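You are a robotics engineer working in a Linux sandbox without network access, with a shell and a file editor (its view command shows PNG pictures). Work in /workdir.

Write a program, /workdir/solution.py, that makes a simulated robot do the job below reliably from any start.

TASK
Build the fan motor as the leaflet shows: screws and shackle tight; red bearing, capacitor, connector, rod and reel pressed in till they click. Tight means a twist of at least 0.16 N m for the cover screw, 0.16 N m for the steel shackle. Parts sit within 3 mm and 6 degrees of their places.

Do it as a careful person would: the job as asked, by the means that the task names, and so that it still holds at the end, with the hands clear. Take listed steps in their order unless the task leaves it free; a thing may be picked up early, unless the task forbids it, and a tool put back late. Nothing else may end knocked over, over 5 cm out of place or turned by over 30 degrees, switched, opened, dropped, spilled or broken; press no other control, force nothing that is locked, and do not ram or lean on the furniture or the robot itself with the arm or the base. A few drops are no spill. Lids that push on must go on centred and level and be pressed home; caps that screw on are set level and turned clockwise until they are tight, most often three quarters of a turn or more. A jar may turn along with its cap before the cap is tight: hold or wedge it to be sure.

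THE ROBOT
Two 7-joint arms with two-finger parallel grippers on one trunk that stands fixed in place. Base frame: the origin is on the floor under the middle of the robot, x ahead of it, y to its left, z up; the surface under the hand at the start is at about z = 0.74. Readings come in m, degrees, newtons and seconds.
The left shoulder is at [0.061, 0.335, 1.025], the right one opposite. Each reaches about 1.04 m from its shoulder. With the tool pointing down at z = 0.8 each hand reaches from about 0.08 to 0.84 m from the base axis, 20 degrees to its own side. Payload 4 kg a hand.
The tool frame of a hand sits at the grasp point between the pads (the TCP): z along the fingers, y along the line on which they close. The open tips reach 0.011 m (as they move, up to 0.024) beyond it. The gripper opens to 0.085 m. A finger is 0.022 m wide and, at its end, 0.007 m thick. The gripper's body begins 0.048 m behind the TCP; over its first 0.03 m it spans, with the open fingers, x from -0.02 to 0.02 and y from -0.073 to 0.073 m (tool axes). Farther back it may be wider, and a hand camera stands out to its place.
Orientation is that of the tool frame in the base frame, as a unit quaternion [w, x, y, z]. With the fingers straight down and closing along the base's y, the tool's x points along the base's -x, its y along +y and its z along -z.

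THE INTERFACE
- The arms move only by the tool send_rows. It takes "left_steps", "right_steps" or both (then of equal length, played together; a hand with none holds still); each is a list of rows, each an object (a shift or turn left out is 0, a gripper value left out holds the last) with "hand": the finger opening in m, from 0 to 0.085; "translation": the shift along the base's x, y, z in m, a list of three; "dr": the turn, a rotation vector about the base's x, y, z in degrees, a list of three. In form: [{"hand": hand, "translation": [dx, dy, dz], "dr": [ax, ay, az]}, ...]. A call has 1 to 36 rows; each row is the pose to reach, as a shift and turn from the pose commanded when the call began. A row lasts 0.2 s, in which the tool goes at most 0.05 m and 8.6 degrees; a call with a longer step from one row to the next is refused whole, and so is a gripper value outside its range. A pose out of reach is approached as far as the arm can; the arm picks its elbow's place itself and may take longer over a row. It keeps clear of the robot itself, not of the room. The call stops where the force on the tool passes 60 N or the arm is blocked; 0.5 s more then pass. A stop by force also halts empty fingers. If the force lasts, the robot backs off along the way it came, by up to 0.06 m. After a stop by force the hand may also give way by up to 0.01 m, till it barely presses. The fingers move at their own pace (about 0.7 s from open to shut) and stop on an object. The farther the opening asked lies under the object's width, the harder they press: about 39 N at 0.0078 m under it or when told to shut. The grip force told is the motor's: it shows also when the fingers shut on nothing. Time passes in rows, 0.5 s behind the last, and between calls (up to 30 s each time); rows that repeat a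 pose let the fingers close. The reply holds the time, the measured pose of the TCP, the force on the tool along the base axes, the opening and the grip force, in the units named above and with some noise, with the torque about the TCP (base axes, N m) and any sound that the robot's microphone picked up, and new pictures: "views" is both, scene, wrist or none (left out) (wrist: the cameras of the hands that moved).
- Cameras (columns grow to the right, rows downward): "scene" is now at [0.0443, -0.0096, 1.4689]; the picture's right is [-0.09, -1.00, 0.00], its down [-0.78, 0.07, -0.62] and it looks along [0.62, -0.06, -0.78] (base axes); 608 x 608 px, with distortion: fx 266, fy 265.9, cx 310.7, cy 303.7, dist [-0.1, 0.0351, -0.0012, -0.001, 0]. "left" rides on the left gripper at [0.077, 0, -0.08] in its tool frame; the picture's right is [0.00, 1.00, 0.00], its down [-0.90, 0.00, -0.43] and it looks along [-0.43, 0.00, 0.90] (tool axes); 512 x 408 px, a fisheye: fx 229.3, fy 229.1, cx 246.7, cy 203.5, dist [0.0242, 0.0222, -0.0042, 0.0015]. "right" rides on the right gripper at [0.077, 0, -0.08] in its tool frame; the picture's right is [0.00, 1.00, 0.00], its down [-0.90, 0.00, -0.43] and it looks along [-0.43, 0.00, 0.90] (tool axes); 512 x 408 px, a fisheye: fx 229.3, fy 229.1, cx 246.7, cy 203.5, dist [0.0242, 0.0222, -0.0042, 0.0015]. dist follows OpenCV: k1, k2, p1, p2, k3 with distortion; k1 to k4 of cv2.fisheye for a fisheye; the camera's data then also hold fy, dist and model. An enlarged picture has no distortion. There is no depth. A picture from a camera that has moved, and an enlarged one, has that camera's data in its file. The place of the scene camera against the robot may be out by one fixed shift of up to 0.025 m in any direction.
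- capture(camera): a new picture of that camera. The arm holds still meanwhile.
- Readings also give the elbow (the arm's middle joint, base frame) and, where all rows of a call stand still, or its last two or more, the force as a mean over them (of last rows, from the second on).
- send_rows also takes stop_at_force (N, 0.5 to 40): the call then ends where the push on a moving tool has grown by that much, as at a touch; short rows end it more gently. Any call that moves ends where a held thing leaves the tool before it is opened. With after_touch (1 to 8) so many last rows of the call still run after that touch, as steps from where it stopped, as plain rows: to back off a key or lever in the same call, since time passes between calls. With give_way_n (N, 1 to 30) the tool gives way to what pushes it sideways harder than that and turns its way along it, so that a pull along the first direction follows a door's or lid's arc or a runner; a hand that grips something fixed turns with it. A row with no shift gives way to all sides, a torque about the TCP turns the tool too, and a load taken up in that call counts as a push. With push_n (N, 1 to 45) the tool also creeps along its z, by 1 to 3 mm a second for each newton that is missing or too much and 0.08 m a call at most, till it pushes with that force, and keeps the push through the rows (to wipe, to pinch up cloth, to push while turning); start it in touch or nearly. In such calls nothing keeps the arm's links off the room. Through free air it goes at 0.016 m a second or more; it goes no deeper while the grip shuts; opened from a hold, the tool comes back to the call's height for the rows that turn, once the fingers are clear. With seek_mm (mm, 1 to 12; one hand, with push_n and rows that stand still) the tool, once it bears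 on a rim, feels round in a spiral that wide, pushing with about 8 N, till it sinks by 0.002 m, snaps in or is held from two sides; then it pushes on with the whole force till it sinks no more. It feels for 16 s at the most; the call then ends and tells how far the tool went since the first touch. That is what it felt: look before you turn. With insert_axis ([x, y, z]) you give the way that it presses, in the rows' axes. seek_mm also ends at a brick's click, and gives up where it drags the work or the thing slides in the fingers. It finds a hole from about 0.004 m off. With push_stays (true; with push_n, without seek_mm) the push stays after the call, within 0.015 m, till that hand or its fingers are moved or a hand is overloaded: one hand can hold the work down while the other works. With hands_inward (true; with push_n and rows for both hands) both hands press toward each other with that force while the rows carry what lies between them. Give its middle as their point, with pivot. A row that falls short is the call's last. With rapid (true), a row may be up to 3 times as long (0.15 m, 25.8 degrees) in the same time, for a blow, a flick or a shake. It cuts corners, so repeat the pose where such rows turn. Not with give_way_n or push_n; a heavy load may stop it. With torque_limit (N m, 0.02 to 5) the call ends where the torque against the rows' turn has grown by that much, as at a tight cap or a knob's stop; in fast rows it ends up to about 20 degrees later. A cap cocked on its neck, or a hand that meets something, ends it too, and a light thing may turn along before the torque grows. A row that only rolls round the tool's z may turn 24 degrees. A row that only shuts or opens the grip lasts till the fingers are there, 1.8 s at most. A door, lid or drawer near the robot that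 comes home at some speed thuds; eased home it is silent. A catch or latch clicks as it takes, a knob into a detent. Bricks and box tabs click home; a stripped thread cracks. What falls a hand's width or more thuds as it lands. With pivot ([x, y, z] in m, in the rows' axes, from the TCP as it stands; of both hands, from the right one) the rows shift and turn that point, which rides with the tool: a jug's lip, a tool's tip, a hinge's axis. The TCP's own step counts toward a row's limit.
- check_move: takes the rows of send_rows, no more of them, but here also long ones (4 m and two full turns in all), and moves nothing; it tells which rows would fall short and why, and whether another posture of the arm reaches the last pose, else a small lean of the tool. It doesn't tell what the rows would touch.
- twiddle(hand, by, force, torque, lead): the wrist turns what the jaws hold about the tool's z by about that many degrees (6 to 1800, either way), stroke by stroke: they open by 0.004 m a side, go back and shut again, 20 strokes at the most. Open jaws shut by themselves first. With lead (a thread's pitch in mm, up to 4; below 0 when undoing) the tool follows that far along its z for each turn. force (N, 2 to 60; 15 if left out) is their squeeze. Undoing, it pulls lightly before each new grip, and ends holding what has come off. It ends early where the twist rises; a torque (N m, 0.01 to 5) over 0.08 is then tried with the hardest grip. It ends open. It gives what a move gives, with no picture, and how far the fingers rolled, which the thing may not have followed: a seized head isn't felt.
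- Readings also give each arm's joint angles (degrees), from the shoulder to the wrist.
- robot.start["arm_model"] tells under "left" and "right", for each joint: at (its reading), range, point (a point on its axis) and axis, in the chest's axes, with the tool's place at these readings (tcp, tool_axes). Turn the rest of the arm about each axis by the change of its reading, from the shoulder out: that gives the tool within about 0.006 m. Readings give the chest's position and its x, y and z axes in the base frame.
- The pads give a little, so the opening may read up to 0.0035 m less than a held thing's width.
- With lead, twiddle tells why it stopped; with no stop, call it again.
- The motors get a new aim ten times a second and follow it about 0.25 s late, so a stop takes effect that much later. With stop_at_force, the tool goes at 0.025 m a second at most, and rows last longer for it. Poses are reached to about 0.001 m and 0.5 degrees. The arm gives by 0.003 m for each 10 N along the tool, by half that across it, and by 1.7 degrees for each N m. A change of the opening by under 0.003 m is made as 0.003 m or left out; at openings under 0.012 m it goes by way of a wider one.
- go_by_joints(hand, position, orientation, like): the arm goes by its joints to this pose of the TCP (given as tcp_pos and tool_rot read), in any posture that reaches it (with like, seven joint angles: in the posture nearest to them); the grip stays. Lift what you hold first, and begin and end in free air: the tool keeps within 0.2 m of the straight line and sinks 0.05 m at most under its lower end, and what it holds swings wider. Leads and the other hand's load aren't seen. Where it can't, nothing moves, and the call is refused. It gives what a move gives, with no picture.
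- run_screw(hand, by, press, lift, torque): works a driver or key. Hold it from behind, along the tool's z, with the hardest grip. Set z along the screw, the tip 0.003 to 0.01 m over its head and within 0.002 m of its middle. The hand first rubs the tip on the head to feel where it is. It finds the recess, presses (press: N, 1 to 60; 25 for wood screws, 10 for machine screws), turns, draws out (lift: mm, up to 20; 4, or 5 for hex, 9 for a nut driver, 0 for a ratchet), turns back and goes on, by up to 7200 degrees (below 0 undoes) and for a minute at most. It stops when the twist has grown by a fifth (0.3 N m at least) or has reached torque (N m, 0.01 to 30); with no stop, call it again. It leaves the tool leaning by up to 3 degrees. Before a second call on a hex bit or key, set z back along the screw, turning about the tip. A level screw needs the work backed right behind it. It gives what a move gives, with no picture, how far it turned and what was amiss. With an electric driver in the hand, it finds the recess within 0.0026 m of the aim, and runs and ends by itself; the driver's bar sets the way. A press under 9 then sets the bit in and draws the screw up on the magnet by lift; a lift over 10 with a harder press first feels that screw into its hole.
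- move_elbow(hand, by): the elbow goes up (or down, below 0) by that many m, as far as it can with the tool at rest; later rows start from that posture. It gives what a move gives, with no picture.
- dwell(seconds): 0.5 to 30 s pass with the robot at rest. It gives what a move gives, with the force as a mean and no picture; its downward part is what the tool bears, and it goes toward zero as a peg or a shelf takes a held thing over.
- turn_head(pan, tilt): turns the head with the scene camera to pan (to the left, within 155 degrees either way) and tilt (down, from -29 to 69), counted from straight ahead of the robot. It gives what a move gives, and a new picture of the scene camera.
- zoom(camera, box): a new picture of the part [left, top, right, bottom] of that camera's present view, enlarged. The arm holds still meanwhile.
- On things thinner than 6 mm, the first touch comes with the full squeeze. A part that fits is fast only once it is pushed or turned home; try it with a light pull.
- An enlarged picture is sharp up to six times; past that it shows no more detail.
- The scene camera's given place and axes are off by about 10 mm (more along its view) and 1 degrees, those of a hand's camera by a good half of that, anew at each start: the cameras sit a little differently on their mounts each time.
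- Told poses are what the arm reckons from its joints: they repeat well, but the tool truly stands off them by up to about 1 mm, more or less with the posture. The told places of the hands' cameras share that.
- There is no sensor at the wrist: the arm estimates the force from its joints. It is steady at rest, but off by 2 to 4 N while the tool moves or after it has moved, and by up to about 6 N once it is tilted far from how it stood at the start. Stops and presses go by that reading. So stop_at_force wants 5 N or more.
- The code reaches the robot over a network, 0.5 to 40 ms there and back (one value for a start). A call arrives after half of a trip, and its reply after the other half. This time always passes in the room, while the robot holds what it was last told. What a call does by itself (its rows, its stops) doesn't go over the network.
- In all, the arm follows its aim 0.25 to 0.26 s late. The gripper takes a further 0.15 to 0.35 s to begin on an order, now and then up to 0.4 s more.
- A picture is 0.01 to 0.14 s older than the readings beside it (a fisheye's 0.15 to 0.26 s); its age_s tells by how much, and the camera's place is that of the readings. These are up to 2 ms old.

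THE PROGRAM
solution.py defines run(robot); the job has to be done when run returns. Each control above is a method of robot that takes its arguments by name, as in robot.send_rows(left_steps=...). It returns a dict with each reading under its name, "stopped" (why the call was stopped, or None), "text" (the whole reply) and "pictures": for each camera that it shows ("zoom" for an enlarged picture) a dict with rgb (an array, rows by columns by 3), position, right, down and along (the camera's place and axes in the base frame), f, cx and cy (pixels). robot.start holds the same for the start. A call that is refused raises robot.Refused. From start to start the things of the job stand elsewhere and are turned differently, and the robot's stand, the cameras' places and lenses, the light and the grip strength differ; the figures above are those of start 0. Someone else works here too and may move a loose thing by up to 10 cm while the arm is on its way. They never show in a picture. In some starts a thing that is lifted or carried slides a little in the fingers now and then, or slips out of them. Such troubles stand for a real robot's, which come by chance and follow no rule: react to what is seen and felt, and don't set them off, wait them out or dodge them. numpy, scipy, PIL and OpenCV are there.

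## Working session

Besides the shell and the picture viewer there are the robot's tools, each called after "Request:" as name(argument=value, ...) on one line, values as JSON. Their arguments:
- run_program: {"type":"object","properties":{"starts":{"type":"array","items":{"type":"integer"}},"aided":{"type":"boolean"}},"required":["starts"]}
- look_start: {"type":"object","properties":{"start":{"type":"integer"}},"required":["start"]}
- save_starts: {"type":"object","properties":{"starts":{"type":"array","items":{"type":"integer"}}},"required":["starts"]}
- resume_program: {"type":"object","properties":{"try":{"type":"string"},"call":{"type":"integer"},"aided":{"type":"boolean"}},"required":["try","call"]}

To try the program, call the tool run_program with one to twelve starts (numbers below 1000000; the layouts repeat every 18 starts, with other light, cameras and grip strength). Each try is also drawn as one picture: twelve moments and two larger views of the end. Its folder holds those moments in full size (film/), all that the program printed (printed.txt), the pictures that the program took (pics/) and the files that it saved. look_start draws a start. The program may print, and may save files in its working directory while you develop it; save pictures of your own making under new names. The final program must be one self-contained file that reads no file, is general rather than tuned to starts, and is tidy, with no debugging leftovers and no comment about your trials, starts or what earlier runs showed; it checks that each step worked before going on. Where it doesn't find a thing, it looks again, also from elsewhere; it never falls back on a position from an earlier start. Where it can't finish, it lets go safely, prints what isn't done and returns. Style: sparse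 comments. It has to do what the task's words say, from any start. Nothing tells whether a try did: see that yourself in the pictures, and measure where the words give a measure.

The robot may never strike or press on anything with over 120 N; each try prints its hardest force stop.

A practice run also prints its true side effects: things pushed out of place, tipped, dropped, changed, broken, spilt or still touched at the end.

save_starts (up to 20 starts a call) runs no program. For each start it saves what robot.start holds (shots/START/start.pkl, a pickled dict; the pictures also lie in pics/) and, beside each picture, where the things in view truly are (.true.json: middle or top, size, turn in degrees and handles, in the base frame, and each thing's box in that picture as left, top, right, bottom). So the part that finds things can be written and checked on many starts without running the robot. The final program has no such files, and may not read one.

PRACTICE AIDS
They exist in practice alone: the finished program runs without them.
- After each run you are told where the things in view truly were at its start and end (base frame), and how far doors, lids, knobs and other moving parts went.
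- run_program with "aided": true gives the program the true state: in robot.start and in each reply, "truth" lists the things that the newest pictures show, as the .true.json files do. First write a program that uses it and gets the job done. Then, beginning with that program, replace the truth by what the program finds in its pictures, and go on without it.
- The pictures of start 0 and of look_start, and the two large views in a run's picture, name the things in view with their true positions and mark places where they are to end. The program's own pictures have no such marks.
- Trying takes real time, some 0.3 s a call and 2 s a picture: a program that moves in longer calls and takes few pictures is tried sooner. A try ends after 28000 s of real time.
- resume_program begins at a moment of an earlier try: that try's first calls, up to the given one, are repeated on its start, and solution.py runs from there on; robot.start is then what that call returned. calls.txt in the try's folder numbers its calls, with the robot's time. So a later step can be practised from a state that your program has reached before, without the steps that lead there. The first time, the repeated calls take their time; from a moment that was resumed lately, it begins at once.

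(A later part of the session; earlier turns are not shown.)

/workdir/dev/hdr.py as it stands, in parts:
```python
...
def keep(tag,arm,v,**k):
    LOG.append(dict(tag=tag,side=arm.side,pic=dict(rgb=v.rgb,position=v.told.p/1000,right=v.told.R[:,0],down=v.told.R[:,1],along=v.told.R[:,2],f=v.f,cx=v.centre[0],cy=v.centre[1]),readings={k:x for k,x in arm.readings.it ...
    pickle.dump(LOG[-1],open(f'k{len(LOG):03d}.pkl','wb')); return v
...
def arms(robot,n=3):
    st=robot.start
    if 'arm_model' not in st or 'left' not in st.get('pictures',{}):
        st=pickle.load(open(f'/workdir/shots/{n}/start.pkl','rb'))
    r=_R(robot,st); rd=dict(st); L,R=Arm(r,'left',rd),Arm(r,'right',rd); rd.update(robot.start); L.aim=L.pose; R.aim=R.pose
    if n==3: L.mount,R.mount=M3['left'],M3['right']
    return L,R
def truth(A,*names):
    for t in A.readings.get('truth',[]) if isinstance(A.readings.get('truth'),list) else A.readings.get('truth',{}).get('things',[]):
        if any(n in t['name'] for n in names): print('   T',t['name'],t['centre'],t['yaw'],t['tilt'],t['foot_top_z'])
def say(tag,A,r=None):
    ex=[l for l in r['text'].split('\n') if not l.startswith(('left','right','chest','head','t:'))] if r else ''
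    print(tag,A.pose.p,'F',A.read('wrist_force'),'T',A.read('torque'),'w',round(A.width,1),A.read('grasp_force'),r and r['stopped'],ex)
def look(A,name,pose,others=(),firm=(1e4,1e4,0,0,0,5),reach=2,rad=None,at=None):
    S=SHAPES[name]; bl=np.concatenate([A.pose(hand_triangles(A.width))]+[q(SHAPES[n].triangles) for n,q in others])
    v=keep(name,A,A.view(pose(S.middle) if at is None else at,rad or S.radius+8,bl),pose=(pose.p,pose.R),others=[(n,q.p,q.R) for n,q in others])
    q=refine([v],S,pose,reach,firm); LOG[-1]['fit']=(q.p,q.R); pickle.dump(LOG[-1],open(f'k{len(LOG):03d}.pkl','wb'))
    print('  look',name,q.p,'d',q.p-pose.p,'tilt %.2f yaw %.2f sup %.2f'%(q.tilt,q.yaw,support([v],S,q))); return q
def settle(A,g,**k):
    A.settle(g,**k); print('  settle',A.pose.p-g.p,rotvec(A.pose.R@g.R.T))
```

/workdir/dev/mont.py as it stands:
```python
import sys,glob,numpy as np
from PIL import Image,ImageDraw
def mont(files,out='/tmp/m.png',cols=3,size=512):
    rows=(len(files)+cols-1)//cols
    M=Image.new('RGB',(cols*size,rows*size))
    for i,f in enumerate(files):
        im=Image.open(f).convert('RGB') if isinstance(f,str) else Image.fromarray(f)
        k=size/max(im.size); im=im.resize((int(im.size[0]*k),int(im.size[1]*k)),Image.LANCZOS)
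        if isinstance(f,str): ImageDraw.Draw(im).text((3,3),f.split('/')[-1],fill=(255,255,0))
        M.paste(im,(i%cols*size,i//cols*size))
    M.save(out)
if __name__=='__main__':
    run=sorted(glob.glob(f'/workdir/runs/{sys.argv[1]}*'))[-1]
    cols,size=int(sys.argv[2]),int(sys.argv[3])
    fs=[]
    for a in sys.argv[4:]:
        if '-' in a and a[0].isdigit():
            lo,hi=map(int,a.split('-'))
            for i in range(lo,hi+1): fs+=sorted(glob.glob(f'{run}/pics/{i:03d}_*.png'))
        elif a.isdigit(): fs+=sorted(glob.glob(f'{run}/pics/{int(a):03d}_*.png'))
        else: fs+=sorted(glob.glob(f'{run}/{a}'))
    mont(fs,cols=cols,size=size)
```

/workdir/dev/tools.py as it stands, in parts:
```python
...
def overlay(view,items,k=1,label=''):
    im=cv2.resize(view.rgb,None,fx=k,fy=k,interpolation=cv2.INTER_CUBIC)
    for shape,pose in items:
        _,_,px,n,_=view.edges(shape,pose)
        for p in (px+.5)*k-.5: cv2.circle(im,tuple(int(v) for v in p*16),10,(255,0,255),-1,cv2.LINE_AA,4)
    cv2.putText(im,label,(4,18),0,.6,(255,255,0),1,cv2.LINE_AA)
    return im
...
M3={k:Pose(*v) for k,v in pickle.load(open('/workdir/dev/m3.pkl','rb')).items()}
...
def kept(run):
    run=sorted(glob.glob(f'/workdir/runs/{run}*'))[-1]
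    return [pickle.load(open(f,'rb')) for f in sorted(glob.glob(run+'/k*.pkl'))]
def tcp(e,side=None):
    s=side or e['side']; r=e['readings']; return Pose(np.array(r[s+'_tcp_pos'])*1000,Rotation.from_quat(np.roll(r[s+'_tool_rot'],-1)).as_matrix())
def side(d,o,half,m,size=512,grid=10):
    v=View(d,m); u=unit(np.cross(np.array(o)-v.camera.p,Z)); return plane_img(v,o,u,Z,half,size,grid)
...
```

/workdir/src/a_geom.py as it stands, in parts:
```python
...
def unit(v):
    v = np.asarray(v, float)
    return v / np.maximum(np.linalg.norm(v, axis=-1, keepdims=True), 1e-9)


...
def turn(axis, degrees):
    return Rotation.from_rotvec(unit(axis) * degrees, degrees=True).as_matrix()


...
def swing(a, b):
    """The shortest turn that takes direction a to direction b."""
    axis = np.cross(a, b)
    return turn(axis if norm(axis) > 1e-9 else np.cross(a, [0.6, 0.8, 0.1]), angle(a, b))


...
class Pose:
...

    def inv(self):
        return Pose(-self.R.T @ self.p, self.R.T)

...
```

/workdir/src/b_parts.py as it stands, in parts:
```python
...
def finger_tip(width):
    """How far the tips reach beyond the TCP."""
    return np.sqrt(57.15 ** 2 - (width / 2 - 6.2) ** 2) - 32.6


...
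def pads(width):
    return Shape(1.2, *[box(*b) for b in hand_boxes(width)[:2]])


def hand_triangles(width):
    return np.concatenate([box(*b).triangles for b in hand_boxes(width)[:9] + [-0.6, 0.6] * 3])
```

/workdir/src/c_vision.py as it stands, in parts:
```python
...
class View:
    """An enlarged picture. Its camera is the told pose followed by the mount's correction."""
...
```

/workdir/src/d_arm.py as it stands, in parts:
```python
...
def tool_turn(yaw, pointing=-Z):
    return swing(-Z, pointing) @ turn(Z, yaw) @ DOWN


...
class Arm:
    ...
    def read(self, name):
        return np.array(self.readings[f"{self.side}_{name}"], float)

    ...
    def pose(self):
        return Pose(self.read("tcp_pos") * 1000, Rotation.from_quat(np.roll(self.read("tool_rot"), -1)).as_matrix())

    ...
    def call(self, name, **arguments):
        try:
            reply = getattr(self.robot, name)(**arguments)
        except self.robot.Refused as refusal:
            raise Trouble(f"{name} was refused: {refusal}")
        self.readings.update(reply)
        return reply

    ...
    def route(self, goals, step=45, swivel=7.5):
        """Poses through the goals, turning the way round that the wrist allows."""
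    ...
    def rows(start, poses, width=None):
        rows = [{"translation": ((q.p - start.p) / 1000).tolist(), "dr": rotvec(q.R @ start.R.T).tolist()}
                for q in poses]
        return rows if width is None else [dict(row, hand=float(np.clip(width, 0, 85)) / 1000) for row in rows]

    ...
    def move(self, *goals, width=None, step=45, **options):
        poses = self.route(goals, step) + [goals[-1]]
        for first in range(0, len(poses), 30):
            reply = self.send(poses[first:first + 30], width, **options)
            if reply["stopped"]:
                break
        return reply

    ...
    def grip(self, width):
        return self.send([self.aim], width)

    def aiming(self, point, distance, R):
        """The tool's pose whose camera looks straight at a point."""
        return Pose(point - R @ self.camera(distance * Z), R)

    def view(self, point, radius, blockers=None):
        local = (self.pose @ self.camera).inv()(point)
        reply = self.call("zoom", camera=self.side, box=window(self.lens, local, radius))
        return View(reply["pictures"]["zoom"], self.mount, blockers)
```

Request:
resume_program(try="007_start3", call=122, aided=true)

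```text
start 3: the program ran to its end; ended at 191 s after 25 calls; force stops 0; side effects: cf screw is still touched; picture: runs/009_start3/film.png
truly, at the start (base frame, m): rotor ring middle [0.404, 0.21, 0.759], turned -90.0 degrees; copper stator middle [0.554, 0.09, 0.802], turned -90.0 degrees; brass spacer middle [0.414, -0.231, 0.756], turned -7.0 degrees; blue bearing middle [0.584, -0.09, 0.757], turned -90.0 degrees; top motor cover middle [0.522, -0.365, 0.769], turned -90.0 degrees; white bracket middle [0.384, 0.06, 0.763], turned -90.0 degrees; brown canopy middle [0.567, 0.315, 0.789], turned 169.0 degrees; red bearing middle [0.584, -0.025, 0.757], turned -90.0 degrees; yellow capacitor middle [0.487, -0.233, 0.76], turned 24.0 degrees; green connector middle [0.299, -0.178, 0.754], turned -180.0 degrees; short down rod middle [0.584, -0.215, 0.821], turned -90.0 degrees; steel shackle middle [0.394, -0.445, 0.777], turned -90.0 degrees; rubber reel middle [0.394, -0.39, 0.769], turned -90.0 degrees; cross screwdriver middle [0.337, -0.365, 0.767], turned -90.0 degrees; lower motor cover middle [0.427, -0.09, 0.766], turned -90.0 degrees; fan job board middle [0.469, -0.09, 0.754], turned -90.0 degrees
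truly, at the end (base frame, m): copper stator middle [0.435, -0.089, 0.805], turned -91.0 degrees; blue bearing middle [0.435, -0.09, 0.805], turned -90.0 degrees; top motor cover middle [0.427, -0.09, 0.798], turned -91.0 degrees; white bracket middle [0.384, 0.06, 0.763], turned -90.0 degrees; brown canopy middle [0.567, 0.315, 0.789], turned 169.0 degrees; cover screw middle [0.614, -0.13, 0.755], turned 41.0 degrees; cover screw middle [0.349, -0.089, 0.819], turned -90.0 degrees; yellow capacitor middle [0.487, -0.233, 0.76], turned -174.0 degrees; green connector middle [0.299, -0.178, 0.754], turned 180.0 degrees; short down rod middle [0.584, -0.215, 0.821], turned -90.0 degrees; steel shackle middle [0.394, -0.445, 0.777], turned -90.0 degrees; rubber reel middle [0.394, -0.39, 0.769], turned -90.0 degrees; lower motor cover middle [0.427, -0.089, 0.766], turned -90.0 degrees; fan job board middle [0.469, -0.09, 0.754], turned -90.0 degrees; cross screwdriver middle [0.337, -0.365, 0.767], turned -90.0 degrees; fan leaflet middle [0.798, -0.109, 0.873], turned -74.0 degrees
  look cover [434.08 -89.91 781.74] d [-0.12 -0.01  0.34] tilt 0.66 yaw -0.67 sup 0.53
  look screw [ 393.85 -300.26  752.4 ] d [-0.15 -0.26  0.  ] tilt 0.00 yaw -0.00 sup 0.62
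  settle [-0.05  0.06  0.18] [-0.08  0.24  0.  ]
down [ 393.3 -301.2  788.7] F [0.9 1.  1.1] T [-0.12  0.02 -0.01] w 23.5 0.0 None 
grip [ 393.3 -301.2  788.8] F [0.9 1.1 1.2] T [-0.13  0.04 -0.01] w 8.4 35.9 None []
  look screw [ 394.64 -299.36  776.93] d [ 0.23  0.45 -0.67] tilt 2.98 yaw -0.00 sup 0.75
[-1.49 -0.58 37.07] [-125.55  125.17   -1.31]
  settle [-0.01  0.36  0.24] [-0.23 -0.34  0.11]
  look screw [348.09 -88.24 789.5 ] d [-1.25  0.43 -1.22] tilt 2.27 yaw 89.95 sup 0.57
tip [348.09 -88.24 789.5 ] hole [349.12 -88.88 786.49]
  settle [0.23 0.24 0.24] [ 0.15  0.06 -0.18]
  look screw [349.55 -88.67 790.97] d [ 0.22 -0.13  0.24] tilt 3.11 yaw 44.65 sup 0.72
tip [349.55 -88.67 790.97] hole [349.12 -88.88 786.49]
  settle [-0.85 -0.33 -0.06] [-0.16  0.   -0.08]
  look screw [348.42 -89.33 790.86] d [ 0.14 -0.01  0.44] tilt 2.94 yaw -0.25 sup 0.76
tip [348.42 -89.33 790.86] hole [349.12 -88.88 786.49]
   T top motor cover [0.427, -0.09, 0.798] -91.0 0 [0.781, 0.816]
   T cover screw [0.614, -0.13, 0.755] 41.0 78 [0.748, 0.763]
   T cover screw [0.349, -0.089, 0.819] -90.0 2 [0.811, 0.827]
   T lower motor cover [0.427, -0.089, 0.766] -90.0 0 [0.752, 0.781]
   T cross screwdriver [0.337, -0.365, 0.767] -90.0 0 [0.752, 0.783]
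```

```bash
cd /workdir; cat > /tmp/a.py <<'E'
exec(open('/workdir/dev/tools.py').read())
K=kept('009'); o=[]
for e in K[1:]:
    o.append(e['pic']['rgb'])
for e in K[1:]:
    v=View(e['pic'],M3['right']); w=e['readings']['right_gripper_width']*1000; v.blockers=tcp(e)(hand_triangles(w))
    it=[(SHAPES['screw'],Pose(*e['fit']))]; im=overlay(v,it); v.blockers=None; v.rgb=im
    o.append(overlay(v,[(pads(w),tcp(e))]))
mont(o,cols=5,size=400)
E
python3 /tmp/a.py
```

```text
(no output)
```

View /tmp/m.png

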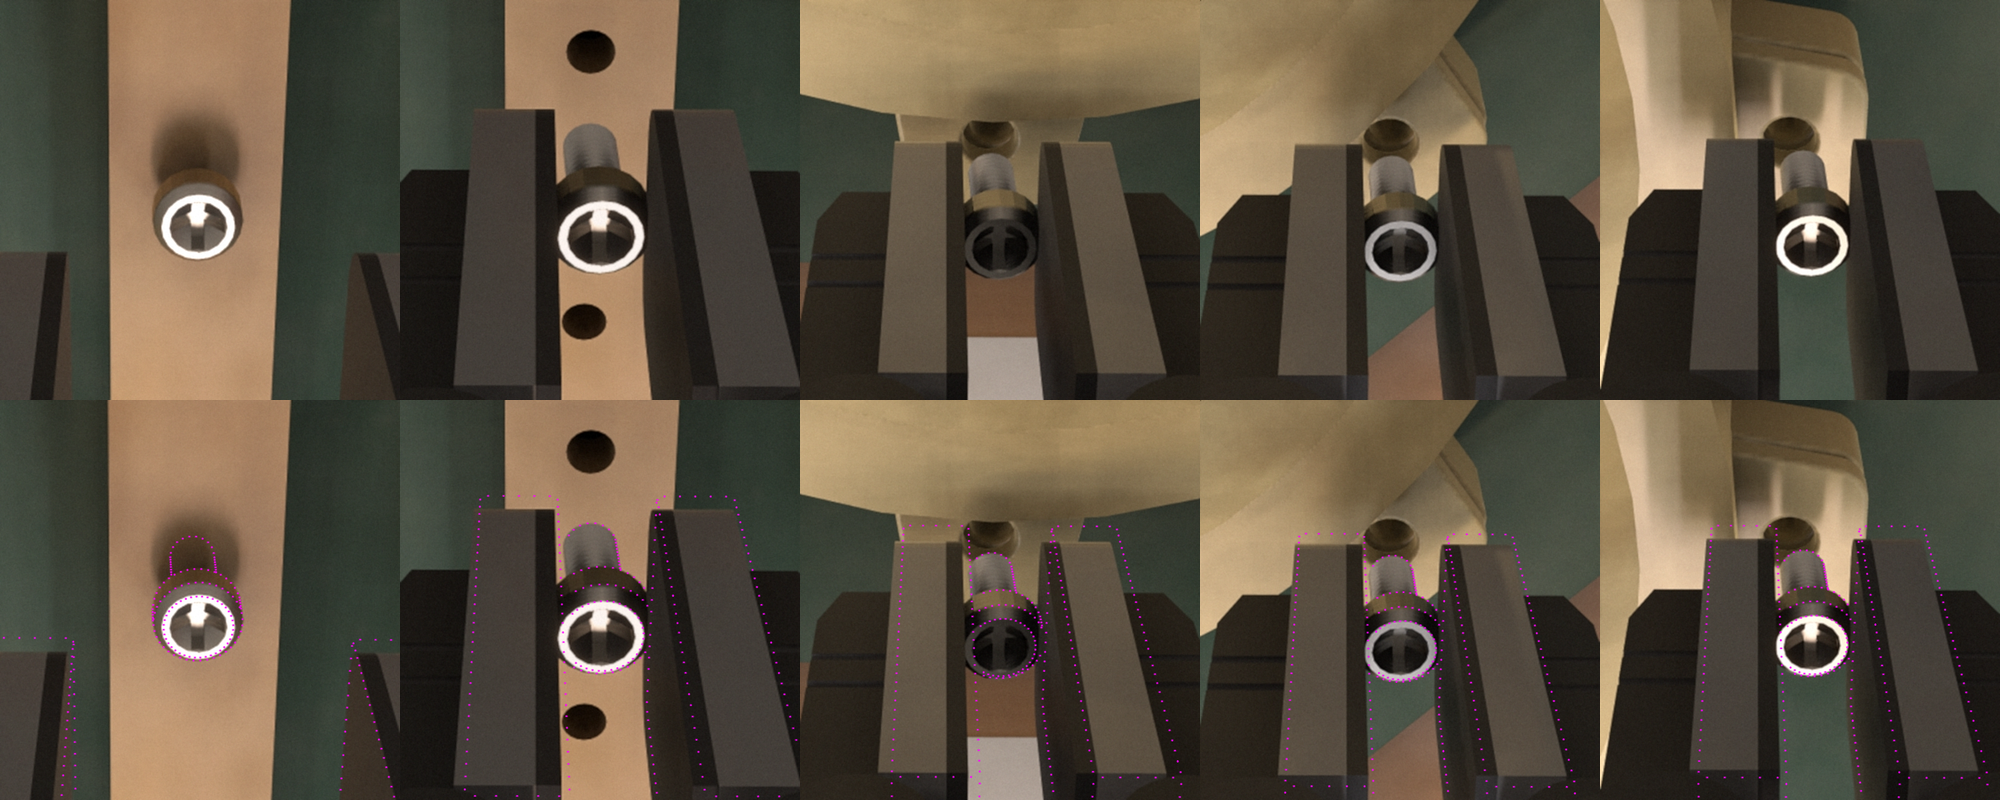

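```bash
cd /workdir; cat > solution.py <<'E'
exec(open('/workdir/dev/hdr.py').read())
def run(robot):
    L,R=arms(robot); A=R
    tip=np.array([349.1,-88.9,785.6]); Rm=tool_turn(90); rel=np.array([-1.2,-.5,36.6])
    G=Pose(tip-Rm@rel,Rm)
    for off in ([0,0,0],[.8,0,0],[-.8,0,0],[0,.8,0],[0,-.8,0],[-1.5,0,0],[0,1.5,0],[0,-1.5,0],[0,0,0]):
        A.settle(G+off+Z*3,sway=(1,1,.5)); e=A.pose.p-G.p
        r=A.move(G+off-Z*5,step=2,stop_at_force=6)
        print(off,'from',e,'to',A.pose.p-G.p,A.read('wrist_force'),bool(r['stopped']))
        if any(off): A.move(Pose(np.r_[A.aim.p[:2],G.p[2]+3],Rm))
        keep('x',A,A.view(tip+Z*8,20))
    say('open',A,A.grip(20)); A.move(A.aim+Z*25);  keep('x',A,A.view(tip+Z*8,20)); truth(A,'screw','cover')
    A.move(A.aim+Z*100)
    # driver
    d=Pose((337,-467,755),swing(Z,unit([0,1,.07])))
    A.move(Pose((337,-342,930),Rm),Pose((337,-342,830),Rm),width=50); keep('drv',A,A.view(np.array([337,-365,767.]),120))
    print(robot.check_move(right_steps=A.rows(A.aim,A.route([Pose((400,-30,980),tool_turn(90,unit([0,1,-1])))])))['text'])
    print(robot.check_move(left_steps=L.rows(L.aim,L.route([Pose((400,200,1080),tool_turn(-90)),Pose((400,10,1020),tool_turn(-90,unit([0,-1,-1])))],60,10)))['text'])
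    print(A.readings["right joints allow a turn about the tool's z of"])
E
```

```text
(no output)
```

Request:
resume_program(try="009_start3", call=147, aided=true)

```text
start 3: the program crashed; ended at 198 s after 3 calls; force stops 0; side effects: cf screw is still touched; picture: runs/010_start3/film.png
truly, at the start (base frame, m): rotor ring middle [0.404, 0.21, 0.759], turned -90.0 degrees; copper stator middle [0.554, 0.09, 0.802], turned -90.0 degrees; brass spacer middle [0.414, -0.231, 0.756], turned -7.0 degrees; blue bearing middle [0.584, -0.09, 0.757], turned -90.0 degrees; top motor cover middle [0.522, -0.365, 0.769], turned -90.0 degrees; white bracket middle [0.384, 0.06, 0.763], turned -90.0 degrees; brown canopy middle [0.567, 0.315, 0.789], turned 169.0 degrees; red bearing middle [0.584, -0.025, 0.757], turned -90.0 degrees; yellow capacitor middle [0.487, -0.233, 0.76], turned 24.0 degrees; green connector middle [0.299, -0.178, 0.754], turned -180.0 degrees; short down rod middle [0.584, -0.215, 0.821], turned -90.0 degrees; steel shackle middle [0.394, -0.445, 0.777], turned -90.0 degrees; rubber reel middle [0.394, -0.39, 0.769], turned -90.0 degrees; cross screwdriver middle [0.337, -0.365, 0.767], turned -90.0 degrees; lower motor cover middle [0.427, -0.09, 0.766], turned -90.0 degrees; fan job board middle [0.469, -0.09, 0.754], turned -90.0 degrees
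truly, at the end (base frame, m): copper stator middle [0.435, -0.089, 0.805], turned -91.0 degrees; blue bearing middle [0.435, -0.09, 0.805], turned -90.0 degrees; top motor cover middle [0.427, -0.09, 0.798], turned -91.0 degrees; white bracket middle [0.384, 0.06, 0.763], turned -90.0 degrees; brown canopy middle [0.567, 0.315, 0.789], turned 169.0 degrees; cover screw middle [0.614, -0.13, 0.755], turned 41.0 degrees; cover screw middle [0.349, -0.088, 0.796], turned -90.0 degrees; yellow capacitor middle [0.487, -0.233, 0.76], turned -174.0 degrees; green connector middle [0.299, -0.178, 0.754], turned 180.0 degrees; short down rod middle [0.584, -0.215, 0.821], turned -90.0 degrees; steel shackle middle [0.394, -0.445, 0.777], turned -90.0 degrees; rubber reel middle [0.394, -0.39, 0.769], turned -90.0 degrees; lower motor cover middle [0.427, -0.089, 0.766], turned -90.0 degrees; fan job board middle [0.469, -0.09, 0.754], turned -90.0 degrees; cross screwdriver middle [0.337, -0.365, 0.767], turned -90.0 degrees; fan leaflet middle [0.798, -0.109, 0.873], turned -74.0 degrees
Traceback (most recent call last):
  File "solution.py", line 8, in run
    r=A.move(G+off-Z*5,step=2,stop_at_force=6)
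             ~~~~~^~~~
TypeError: unsupported operand type(s) for -: 'Pose' and 'float'
```

```bash
cd /workdir; python3 - <<'E'
s=open('src/a_geom.py').read()
s=s.replace("""    def inv(self):""","""    def __sub__(self, shift):
        return Pose(self.p - shift, self.R)

    def inv(self):""")
open('src/a_geom.py','w').write(s)
E
```

```text
(no output)
```

Request:
resume_program(try="009_start3", call=147, aided=true)

```text
start 3: the program ran to its end; ended at 275 s after 59 calls; force stops 0; side effects: none; picture: runs/011_start3/film.png
truly, at the start (base frame, m): rotor ring middle [0.404, 0.21, 0.759], turned -90.0 degrees; copper stator middle [0.554, 0.09, 0.802], turned -90.0 degrees; brass spacer middle [0.414, -0.231, 0.756], turned -7.0 degrees; blue bearing middle [0.584, -0.09, 0.757], turned -90.0 degrees; top motor cover middle [0.522, -0.365, 0.769], turned -90.0 degrees; white bracket middle [0.384, 0.06, 0.763], turned -90.0 degrees; brown canopy middle [0.567, 0.315, 0.789], turned 169.0 degrees; red bearing middle [0.584, -0.025, 0.757], turned -90.0 degrees; yellow capacitor middle [0.487, -0.233, 0.76], turned 24.0 degrees; green connector middle [0.299, -0.178, 0.754], turned -180.0 degrees; short down rod middle [0.584, -0.215, 0.821], turned -90.0 degrees; steel shackle middle [0.394, -0.445, 0.777], turned -90.0 degrees; rubber reel middle [0.394, -0.39, 0.769], turned -90.0 degrees; cross screwdriver middle [0.337, -0.365, 0.767], turned -90.0 degrees; lower motor cover middle [0.427, -0.09, 0.766], turned -90.0 degrees; fan job board middle [0.469, -0.09, 0.754], turned -90.0 degrees
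truly, at the end (base frame, m): copper stator middle [0.434, -0.089, 0.805], turned -91.0 degrees; blue bearing middle [0.434, -0.09, 0.805], turned -91.0 degrees; top motor cover middle [0.426, -0.09, 0.798], turned -91.0 degrees; white bracket middle [0.384, 0.06, 0.763], turned -90.0 degrees; brown canopy middle [0.567, 0.315, 0.789], turned 169.0 degrees; cover screw middle [0.614, -0.13, 0.755], turned 41.0 degrees; cover screw middle [0.519, -0.491, 0.743], turned -170.0 degrees; yellow capacitor middle [0.487, -0.233, 0.76], turned -174.0 degrees; green connector middle [0.299, -0.178, 0.754], turned 180.0 degrees; short down rod middle [0.584, -0.215, 0.821], turned -90.0 degrees; steel shackle middle [0.394, -0.445, 0.777], turned -90.0 degrees; rubber reel middle [0.394, -0.39, 0.769], turned -90.0 degrees; cross screwdriver middle [0.337, -0.365, 0.767], turned -90.0 degrees; lower motor cover middle [0.427, -0.089, 0.766], turned -90.0 degrees; fan job board middle [0.469, -0.09, 0.754], turned -90.0 degrees
[0, 0, 0] from [0.  0.3 3. ] to [ 0.2  0.  -5. ] [0.1 0.3 1. ] False
[0.8, 0, 0] from [ 0.9 -0.3  2.7] to [ 0.3 -0.3 -4.6] [1.  0.2 0.1] False
[-0.8, 0, 0] from [-0.9 -0.3  3.7] to [ 0.   0.2 -2.6] [0.8 0.1 2.3] True
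[0, 0.8, 0] from [0.1 1.1 2.9] to [ 1.1  1.5 -2.5] [ 0.9 -0.6  1.6] True
[0, -0.8, 0] from [ 0.3 -0.6  3.5] to [-0.6 -1.5 -5.6] [ 0.7 -0.1  1.4] False
[-1.5, 0, 0] from [-1.7  0.4  3.5] to [-1.5  0.1 -5.3] [ 1.6 -0.1  1.1] False
[0, 1.5, 0] from [0.1 1.3 2.5] to [-0.3  1.5 -5. ] [ 0.9 -0.6  0.9] False
[0, -1.5, 0] from [-0.7 -1.4  3.6] to [ 0.6 -1.4 -5.5] [ 1.2 -0.1  1.5] False
[0, 0, 0] from [ 0.1 -0.3  2.9] to [-0.4 -0.2 -5. ] [1.2 0.2 0.7] False
open [348.2 -90.3 817.2] F [1.2 0.3 0.7] T [0.06 0.04 0.08] w 20.0 0.1 None []
   T top motor cover [0.426, -0.09, 0.798] -91.0 0 [0.781, 0.816]
   T cover screw [0.614, -0.13, 0.755] 41.0 78 [0.748, 0.763]
   T cover screw [0.349, -0.089, 0.784] -90.0 0 [0.776, 0.792]
   T lower motor cover [0.427, -0.089, 0.766] -90.0 0 [0.752, 0.781]
   T cross screwdriver [0.337, -0.365, 0.767] -90.0 0 [0.752, 0.783]
every row is in reach
every row is in reach
[170.0, -360.0]
```

```bash
cd /workdir; cat > /tmp/a.py <<'E'
exec(open('/workdir/dev/tools.py').read())
K=kept('011'); o=[]
for e in K:
    o.append(e['pic']['rgb'])
mont(o,cols=4,size=400)
E
python3 /tmp/a.py; tail -3 runs/011*/calls.txt
```

```text
204 275.2 s zoom
205 275.3 s check_move
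206 275.4 s check_move
```

View /tmp/m.png

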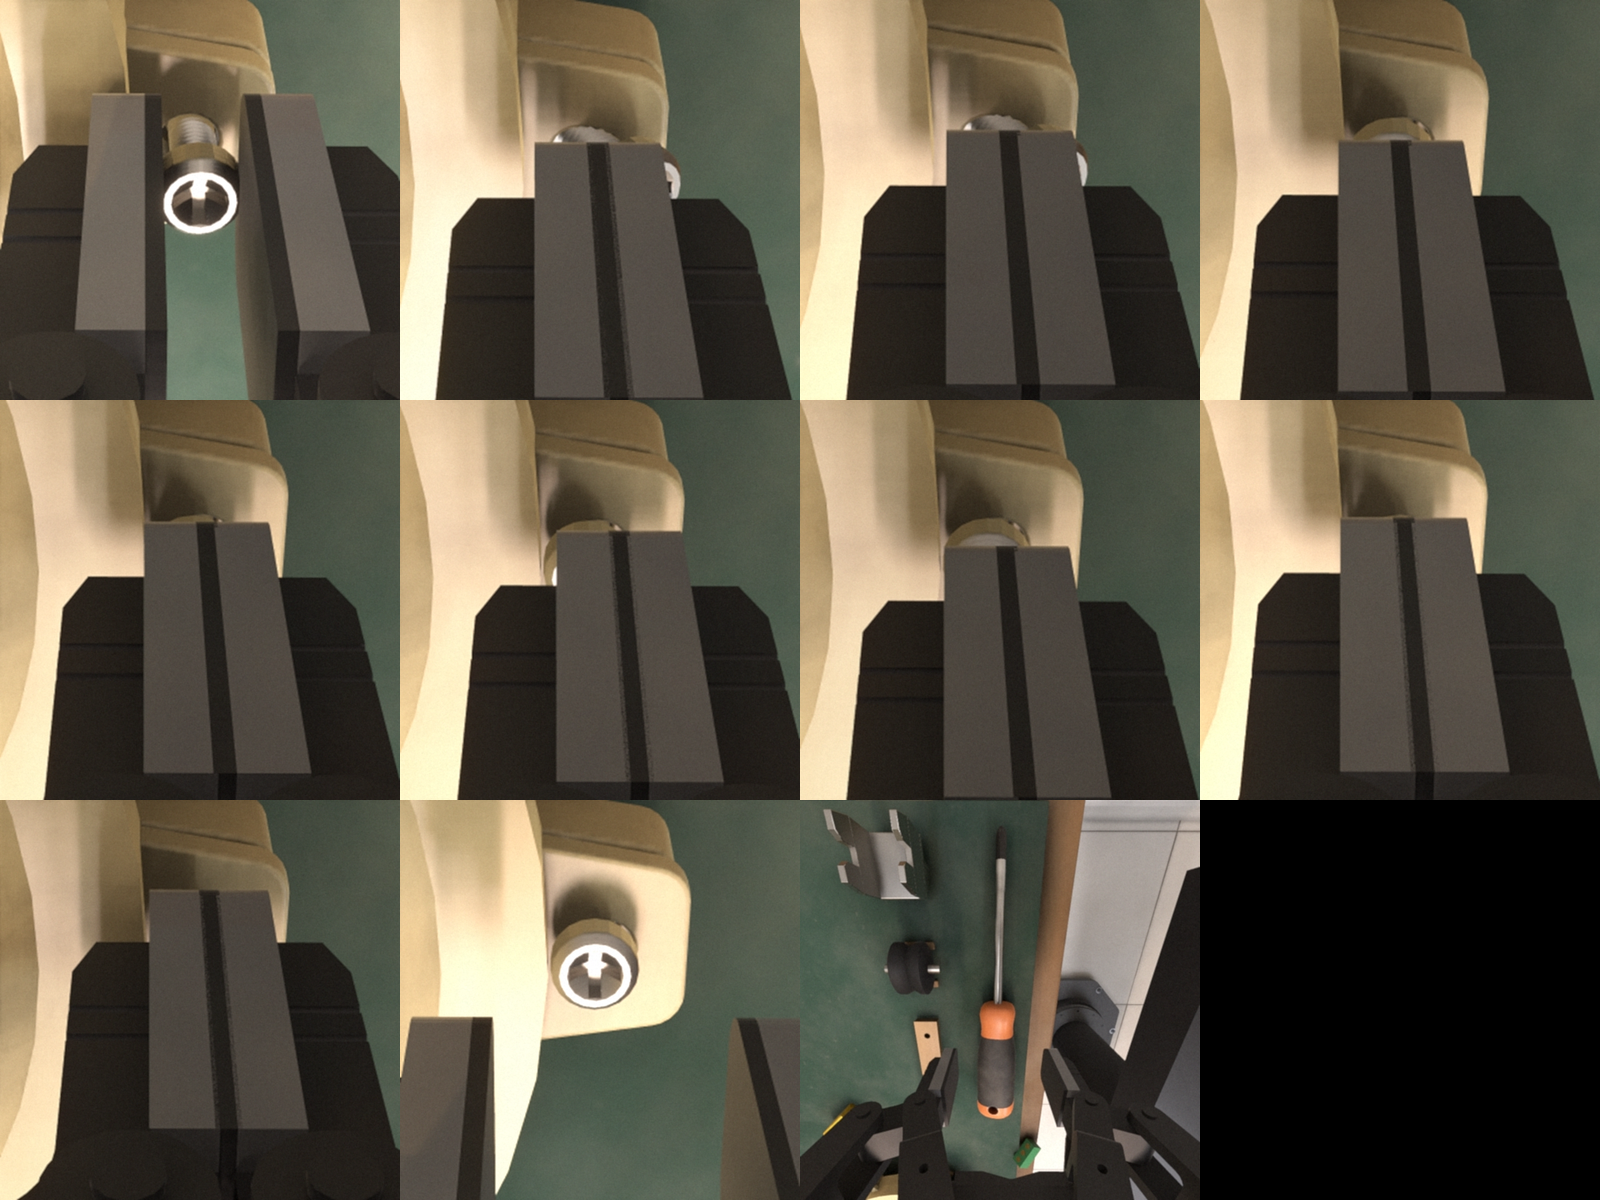

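```bash
cd /workdir; cat > solution.py <<'E'
exec(open('/workdir/dev/hdr.py').read())
def run(robot):
    L,R=arms(robot); A=R; Rm=tool_turn(90)
    d=Pose((337,-467,764),swing(Z,unit([0,1,.02])))
    d=look(R,'driver',d,reach=5,firm=(1,1e3,0,0,0,0))
    g=d((0,0,122)); G=Pose(np.r_[g[:2],755+finger_tip(28)],Rm)
    R.move(G+Z*30); R.move(G,step=10,stop_at_force=10); say('grip',R,R.grip(15)); rel=R.pose.inv()@d
    R.move(R.aim+Z*60,step=20); d=look(R,'driver',R.pose@rel,reach=4,firm=(1,1e3,0,0,0,0)); rel=R.pose.inv()@d; truth(R,'driver')
    say('up',R,R.move(R.aim+Z*120,Pose((400,-30,1000),tool_turn(90,unit([0,1,-1]))))); print(R.read('joint angles'),R.read('elbow'))
    d=R.pose@rel; ax=d.R[:,2]; H=Pose(d((0,0,178)),tool_turn(-90,-ax))
    say('L',L,L.move(Pose((400,250,1120),tool_turn(-90)),H+ax*70,width=60)); print(L.read('joint angles'),L.read('elbow'))
    keep('s',L,View(robot.capture(camera='scene')['pictures']['scene']))
    d2=look(L,'driver',d,reach=4,firm=(1,1,1,0,0,0),rad=70,at=d((0,0,150))); truth(L,'driver')
    say('L in',L,L.move(H,step=10,stop_at_force=10)); print(L.pose.p-H.p); say('R',R)
    d2=look(L,'driver',d,reach=4,firm=(1,1,1,0,0,0),rad=70,at=d((0,0,110)))
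    say('L grip',L,L.grip(0)); say('R',R); say('R open',R,R.grip(55)); say('L',L)
    R.move(R.aim-R.aim.R[:,2]*90,Pose((400,-400,1080),tool_turn(180)))
    rel=L.pose.inv()@d; print(rel.p)
    L.move(Pose((350,-50,1060),tool_turn(180))); truth(L,'driver')
    d=look(L,'driver',L.pose@rel,reach=5,firm=(.1,.1,1e3,0,0,1),rad=70,at=L.pose((0,0,100))); rel=L.pose.inv()@d; print(rel.p,rel.R[:,2])
    head=np.array([348.8,-89,792.3])
    L.move(Pose(head+Z*20-L.aim.R@rel.p,L.aim.R)); settle(L,Pose(head+Z*6-L.aim.R@rel.p,L.aim.R))
    keep('tip',L,L.view(head+Z*5,25)); truth(L,'driver','screw')
    t=time.time(); r=L.call('run_screw',hand='left',by=3600,press=10,lift=4,torque=0.25); say('run',L,r); print(time.time()-t,r['t'])
    keep('tip',L,L.view(head+Z*5,25)); truth(L,'driver','screw','cover')
E
```

```text
(no output)
```

Request:
resume_program(try="011_start3", call=203, aided=true)

```text
start 3: the program ran to its end; ended at 375 s after 25 calls; force stops 0; side effects: cf driver is still touched; picture: runs/012_start3/film.png
truly, at the start (base frame, m): rotor ring middle [0.404, 0.21, 0.759], turned -90.0 degrees; copper stator middle [0.554, 0.09, 0.802], turned -90.0 degrees; brass spacer middle [0.414, -0.231, 0.756], turned -7.0 degrees; blue bearing middle [0.584, -0.09, 0.757], turned -90.0 degrees; top motor cover middle [0.522, -0.365, 0.769], turned -90.0 degrees; white bracket middle [0.384, 0.06, 0.763], turned -90.0 degrees; brown canopy middle [0.567, 0.315, 0.789], turned 169.0 degrees; red bearing middle [0.584, -0.025, 0.757], turned -90.0 degrees; yellow capacitor middle [0.487, -0.233, 0.76], turned 24.0 degrees; green connector middle [0.299, -0.178, 0.754], turned -180.0 degrees; short down rod middle [0.584, -0.215, 0.821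], turned -90.0 degrees; steel shackle middle [0.394, -0.445, 0.777], turned -90.0 degrees; rubber reel middle [0.394, -0.39, 0.769], turned -90.0 degrees; cross screwdriver middle [0.337, -0.365, 0.767], turned -90.0 degrees; lower motor cover middle [0.427, -0.09, 0.766], turned -90.0 degrees; fan job board middle [0.469, -0.09, 0.754], turned -90.0 degrees
truly, at the end (base frame, m): copper stator middle [0.435, -0.089, 0.804], turned -91.0 degrees; blue bearing middle [0.435, -0.09, 0.805], turned -90.0 degrees; top motor cover middle [0.427, -0.09, 0.798], turned -91.0 degrees; white bracket middle [0.384, 0.06, 0.763], turned -90.0 degrees; brown canopy middle [0.567, 0.315, 0.789], turned 169.0 degrees; cover screw middle [0.614, -0.13, 0.755], turned 41.0 degrees; cover screw middle [0.35, -0.089, 0.785], turned -89.0 degrees; cover screw middle [0.519, -0.491, 0.743], turned -170.0 degrees; yellow capacitor middle [0.487, -0.233, 0.76], turned -177.0 degrees; green connector middle [0.299, -0.178, 0.753], turned 180.0 degrees; short down rod middle [0.584, -0.215, 0.821], turned -90.0 degrees; steel shackle middle [0.394, -0.445, 0.777], turned -90.0 degrees; rubber reel middle [0.394, -0.39, 0.769], turned -90.0 degrees; cross screwdriver middle [0.345, -0.098, 0.895], turned -132.0 degrees; lower motor cover middle [0.427, -0.089, 0.766], turned -90.0 degrees; fan job board middle [0.469, -0.09, 0.754], turned -90.0 degrees
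  look driver [ 336.92 -464.48  758.06] d [-0.08  2.52 -5.94] tilt 88.85 yaw 0.04 sup 0.31
grip [ 336.8 -342.3  779. ] F [ 0.4 -0.7  1.4] T [0.06 0.02 0.15] w 28.8 35.9 None []
  look driver [ 336.95 -462.99  815.38] d [-0.82  1.18 -2.38] tilt 88.81 yaw -0.06 sup 0.49
   T cross screwdriver [0.338, -0.365, 0.827] -90.0 1 [0.811, 0.843]
up [400.6 -29.7 999.9] F [ 1.  -2.7 -1.4] T [0.32 0.2  0.05] w 28.8 35.6 None []
[ 26.6  16.2  16.6 116.3 -62.1  58.1 -61.3] [ 0.17 -0.28  1.43]
L [ 401.    73.1 1077.4] F [0.4 0.4 0.7] T [-0.13  0.1  -0.05] w 60.5 0.1 None []
[  1.1   9.1  -6.9 107.2 -47.   66.2 -77. ] [0.13 0.33 1.44]
  look driver [ 399.61 -103.59  895.22] d [-0.21 -5.06 -2.48] tilt 43.67 yaw 0.09 sup 0.18
   T cross screwdriver [0.401, -0.037, 0.975] -90.0 46 [0.891, 1.059]
L in [ 400.8   24.5 1026.8] F [0.8 1.4 1.5] T [-0.1   0.03 -0.15] w 60.5 0.0 None []
[0.26 0.1  0.37]
R [400.5 -29.8 999.6] F [ 1.3 -2.2 -2.1] T [0.38 0.18 0.15] w 28.8 35.8 None 
  look driver [ 399.71 -104.56  895.14] d [-0.11 -6.03 -2.55] tilt 43.65 yaw 0.22 sup 0.24
L grip [ 400.7   24.8 1027. ] F [2.  1.7 1.7] T [-0.08 -0.03 -0.09] w 33.7 35.9 None []
R [400.  -29.7 999.6] F [-0.1 -2.2 -2.4] T [0.39 0.24 0.22] w 28.8 35.6 None 
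R open [400.6 -29.5 999.9] F [ 1.5 -2.5 -0.5] T [0.3  0.26 0.11] w 55.2 0.1 None []
L [ 400.4   24.5 1026.4] F [0.  0.6 0.4] T [-0.03 -0.05 -0.09] w 33.7 35.9 None 
[ -0.47   0.52 178.05]
   T cross screwdriver [0.341, -0.05, 0.98] -163.0 89 [0.878, 1.082]
  look driver [343.72 -48.59 882.29] d [-5.77  1.38 -0.06] tilt 0.28 yaw -89.84 sup 0.41
[ -6.23  -0.88 178.1 ] [ 0.  0. -1.]
  settle [ 0.27  0.18 -0.  ] [0.11 0.46 0.23]
   T cover screw [0.614, -0.13, 0.755] 41.0 78 [0.748, 0.763]
   T cover screw [0.35, -0.089, 0.786] -89.0 0 [0.778, 0.794]
   T cross screwdriver [0.345, -0.09, 0.896] -171.0 89 [0.794, 0.999]
run [351.1 -90.2 975.9] F [0.  0.2 0.1] T [-0.07 -0.12 -0.13] w 33.2 36.4 the bit has found no recess ['turned: 151.0', 'stopped: the bit has found no recess']
100.58312678337097 375.1
   T top motor cover [0.427, -0.09, 0.798] -91.0 0 [0.781, 0.816]
   T cover screw [0.614, -0.13, 0.755] 41.0 78 [0.748, 0.763]
   T cover screw [0.35, -0.089, 0.785] -89.0 0 [0.777, 0.793]
   T cross screwdriver [0.345, -0.098, 0.895] -132.0 89 [0.793, 0.998]
   T lower motor cover [0.427, -0.089, 0.766] -90.0 0 [0.752, 0.781]
```

```bash
cd /workdir; cat > /tmp/a.py <<'E'
exec(open('/workdir/dev/tools.py').read())
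K=kept('012'); o=[]
for e in K:
    v=View(e['pic'],M3[e['side']]); w=e['readings'][e['side']+'_gripper_width']*1000; v.blockers=tcp(e)(hand_triangles(w))
    o.append(overlay(v,[(SHAPES[e['tag']],Pose(*e['fit']))] if 'fit' in e else []))
mont(o,cols=4,size=480)
E
python3 /tmp/a.py; tail -12 runs/012*/calls.txt
```

```text
217 295.8 s send_rows
218 297.0 s send_rows
219 301.1 s send_rows
220 304.6 s send_rows
221 304.7 s zoom
222 305.9 s send_rows
223 308.0 s send_rows
224 310.2 s send_rows
225 312.3 s send_rows
226 312.4 s zoom
227 375.1 s run_screw
228 375.1 s zoom
```

View /tmp/m.png

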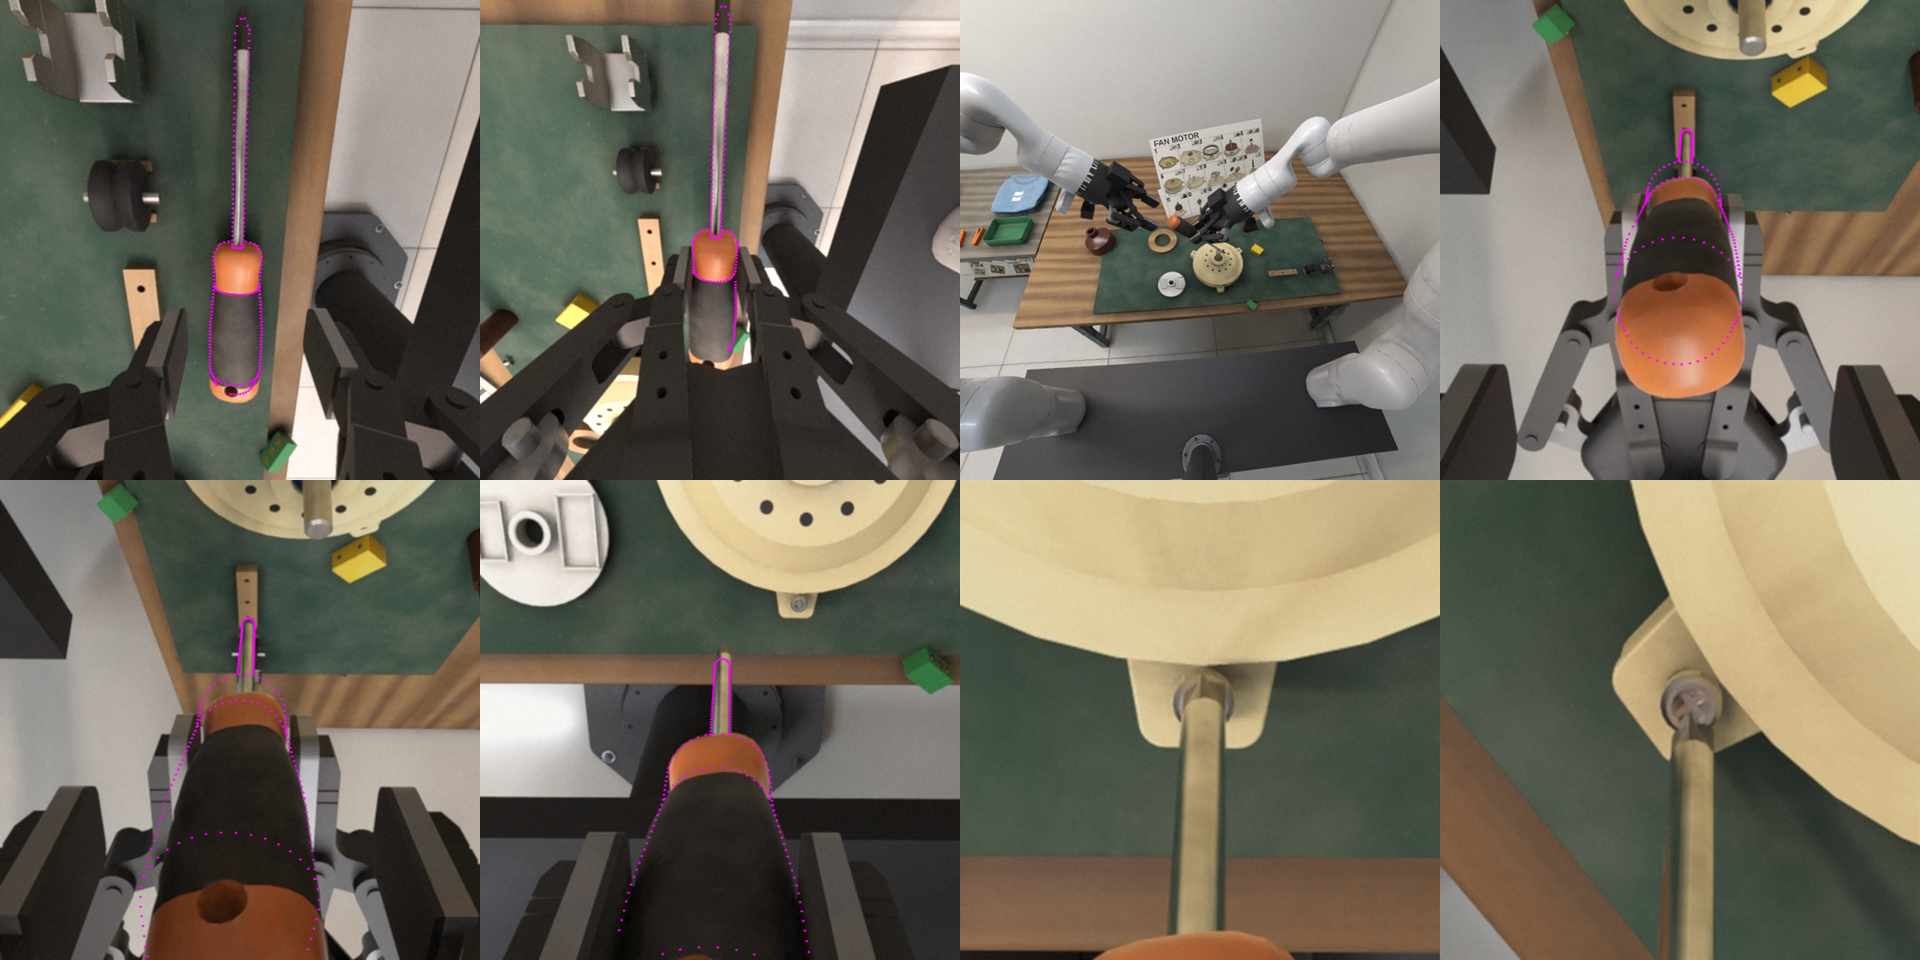

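```bash
cd /workdir; cat > solution.py <<'E'
exec(open('/workdir/dev/hdr.py').read())
def run(robot):
    L,R=arms(robot)
    L.move(L.aim+Z*60,Pose((420,0,1130),tool_turn(180)))
    for tilt in (40,):
        Rm=tool_turn(-90,turn(X,tilt)@-Z)
        print(Rm)
    c=np.array([412,0,1040.])
    Rm=tool_turn(90,turn(X,45)@-Z)
    g=R.aiming(c,260,Rm); print(g.p)
    r=R.move(Pose((420,-400,1100),Rm),g); say('R',R,r)
    for yaw in (180,225,270):
        L.move(Pose((420,0,1130),tool_turn(yaw))); truth(L,'driver')
        keep('d',R,R.view(L.pose((-8,0,85)),115)); keep('d',R,R.view(L.pose((-8,0,165)),30))
    keep('d',L,L.view(L.pose((-8,0,165)),30))
E
```

```text
(no output)
```

Request:
resume_program(try="012_start3", call=225, aided=true)

```text
start 3: the program ran to its end; ended at 325 s after 12 calls; force stops 0; side effects: cf driver is still touched; picture: runs/013_start3/film.png
truly, at the start (base frame, m): rotor ring middle [0.404, 0.21, 0.759], turned -90.0 degrees; copper stator middle [0.554, 0.09, 0.802], turned -90.0 degrees; brass spacer middle [0.414, -0.231, 0.756], turned -7.0 degrees; blue bearing middle [0.584, -0.09, 0.757], turned -90.0 degrees; top motor cover middle [0.522, -0.365, 0.769], turned -90.0 degrees; white bracket middle [0.384, 0.06, 0.763], turned -90.0 degrees; brown canopy middle [0.567, 0.315, 0.789], turned 169.0 degrees; red bearing middle [0.584, -0.025, 0.757], turned -90.0 degrees; yellow capacitor middle [0.487, -0.233, 0.76], turned 24.0 degrees; green connector middle [0.299, -0.178, 0.754], turned -180.0 degrees; short down rod middle [0.584, -0.215, 0.821], turned -90.0 degrees; steel shackle middle [0.394, -0.445, 0.777], turned -90.0 degrees; rubber reel middle [0.394, -0.39, 0.769], turned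 -90.0 degrees; cross screwdriver middle [0.337, -0.365, 0.767], turned -90.0 degrees; lower motor cover middle [0.427, -0.09, 0.766], turned -90.0 degrees; fan job board middle [0.469, -0.09, 0.754], turned -90.0 degrees
truly, at the end (base frame, m): copper stator middle [0.435, -0.089, 0.805], turned -91.0 degrees; blue bearing middle [0.435, -0.09, 0.805], turned -90.0 degrees; top motor cover middle [0.427, -0.09, 0.798], turned -91.0 degrees; white bracket middle [0.384, 0.06, 0.763], turned -90.0 degrees; brown canopy middle [0.567, 0.315, 0.789], turned 169.0 degrees; cover screw middle [0.614, -0.13, 0.755], turned 41.0 degrees; cover screw middle [0.35, -0.089, 0.786], turned -89.0 degrees; yellow capacitor middle [0.487, -0.233, 0.76], turned -177.0 degrees; green connector middle [0.299, -0.178, 0.754], turned 180.0 degrees; short down rod middle [0.584, -0.215, 0.821], turned -90.0 degrees; steel shackle middle [0.394, -0.445, 0.777], turned -90.0 degrees; rubber reel middle [0.394, -0.39, 0.769], turned -90.0 degrees; cross screwdriver middle [0.42, -0.01, 1.051], turned -75.0 degrees; lower motor cover middle [0.427, -0.089, 0.766], turned -90.0 degrees; fan job board middle [0.469, -0.09, 0.754], turned -90.0 degrees
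[[-0.    1.    0.  ]
 [ 0.77  0.    0.64]
 [ 0.64  0.   -0.77]]
[ 406.4  -132.57 1118.5 ]
R [ 406.1 -132.8 1118.5] F [ 1.3 -1.9 -0.3] T [0.23 0.18 0.06] w 55.7 0.1 None []
   T cross screwdriver [0.41, -0.001, 1.05] -165.0 89 [0.948, 1.152]
   T cross screwdriver [0.413, -0.007, 1.05] -101.0 89 [0.948, 1.153]
   T cross screwdriver [0.419, -0.01, 1.051] -74.0 89 [0.949, 1.153]
```

```bash
cd /workdir; cat > /tmp/a.py <<'E'
exec(open('/workdir/dev/tools.py').read())
K=kept('013'); o=[]
for i in (0,2,4):
    o.append(side(K[i]['pic'],(411,-1,1048) if i==0 else (413,-7,1048) if i==2 else (419,-10,1048),110,M3['right'],640))
for i in (1,3,5): o.append(K[i]['pic']['rgb'])
mont(o,cols=3,size=640)
E
python3 /tmp/a.py
```

```text
(no output)
```

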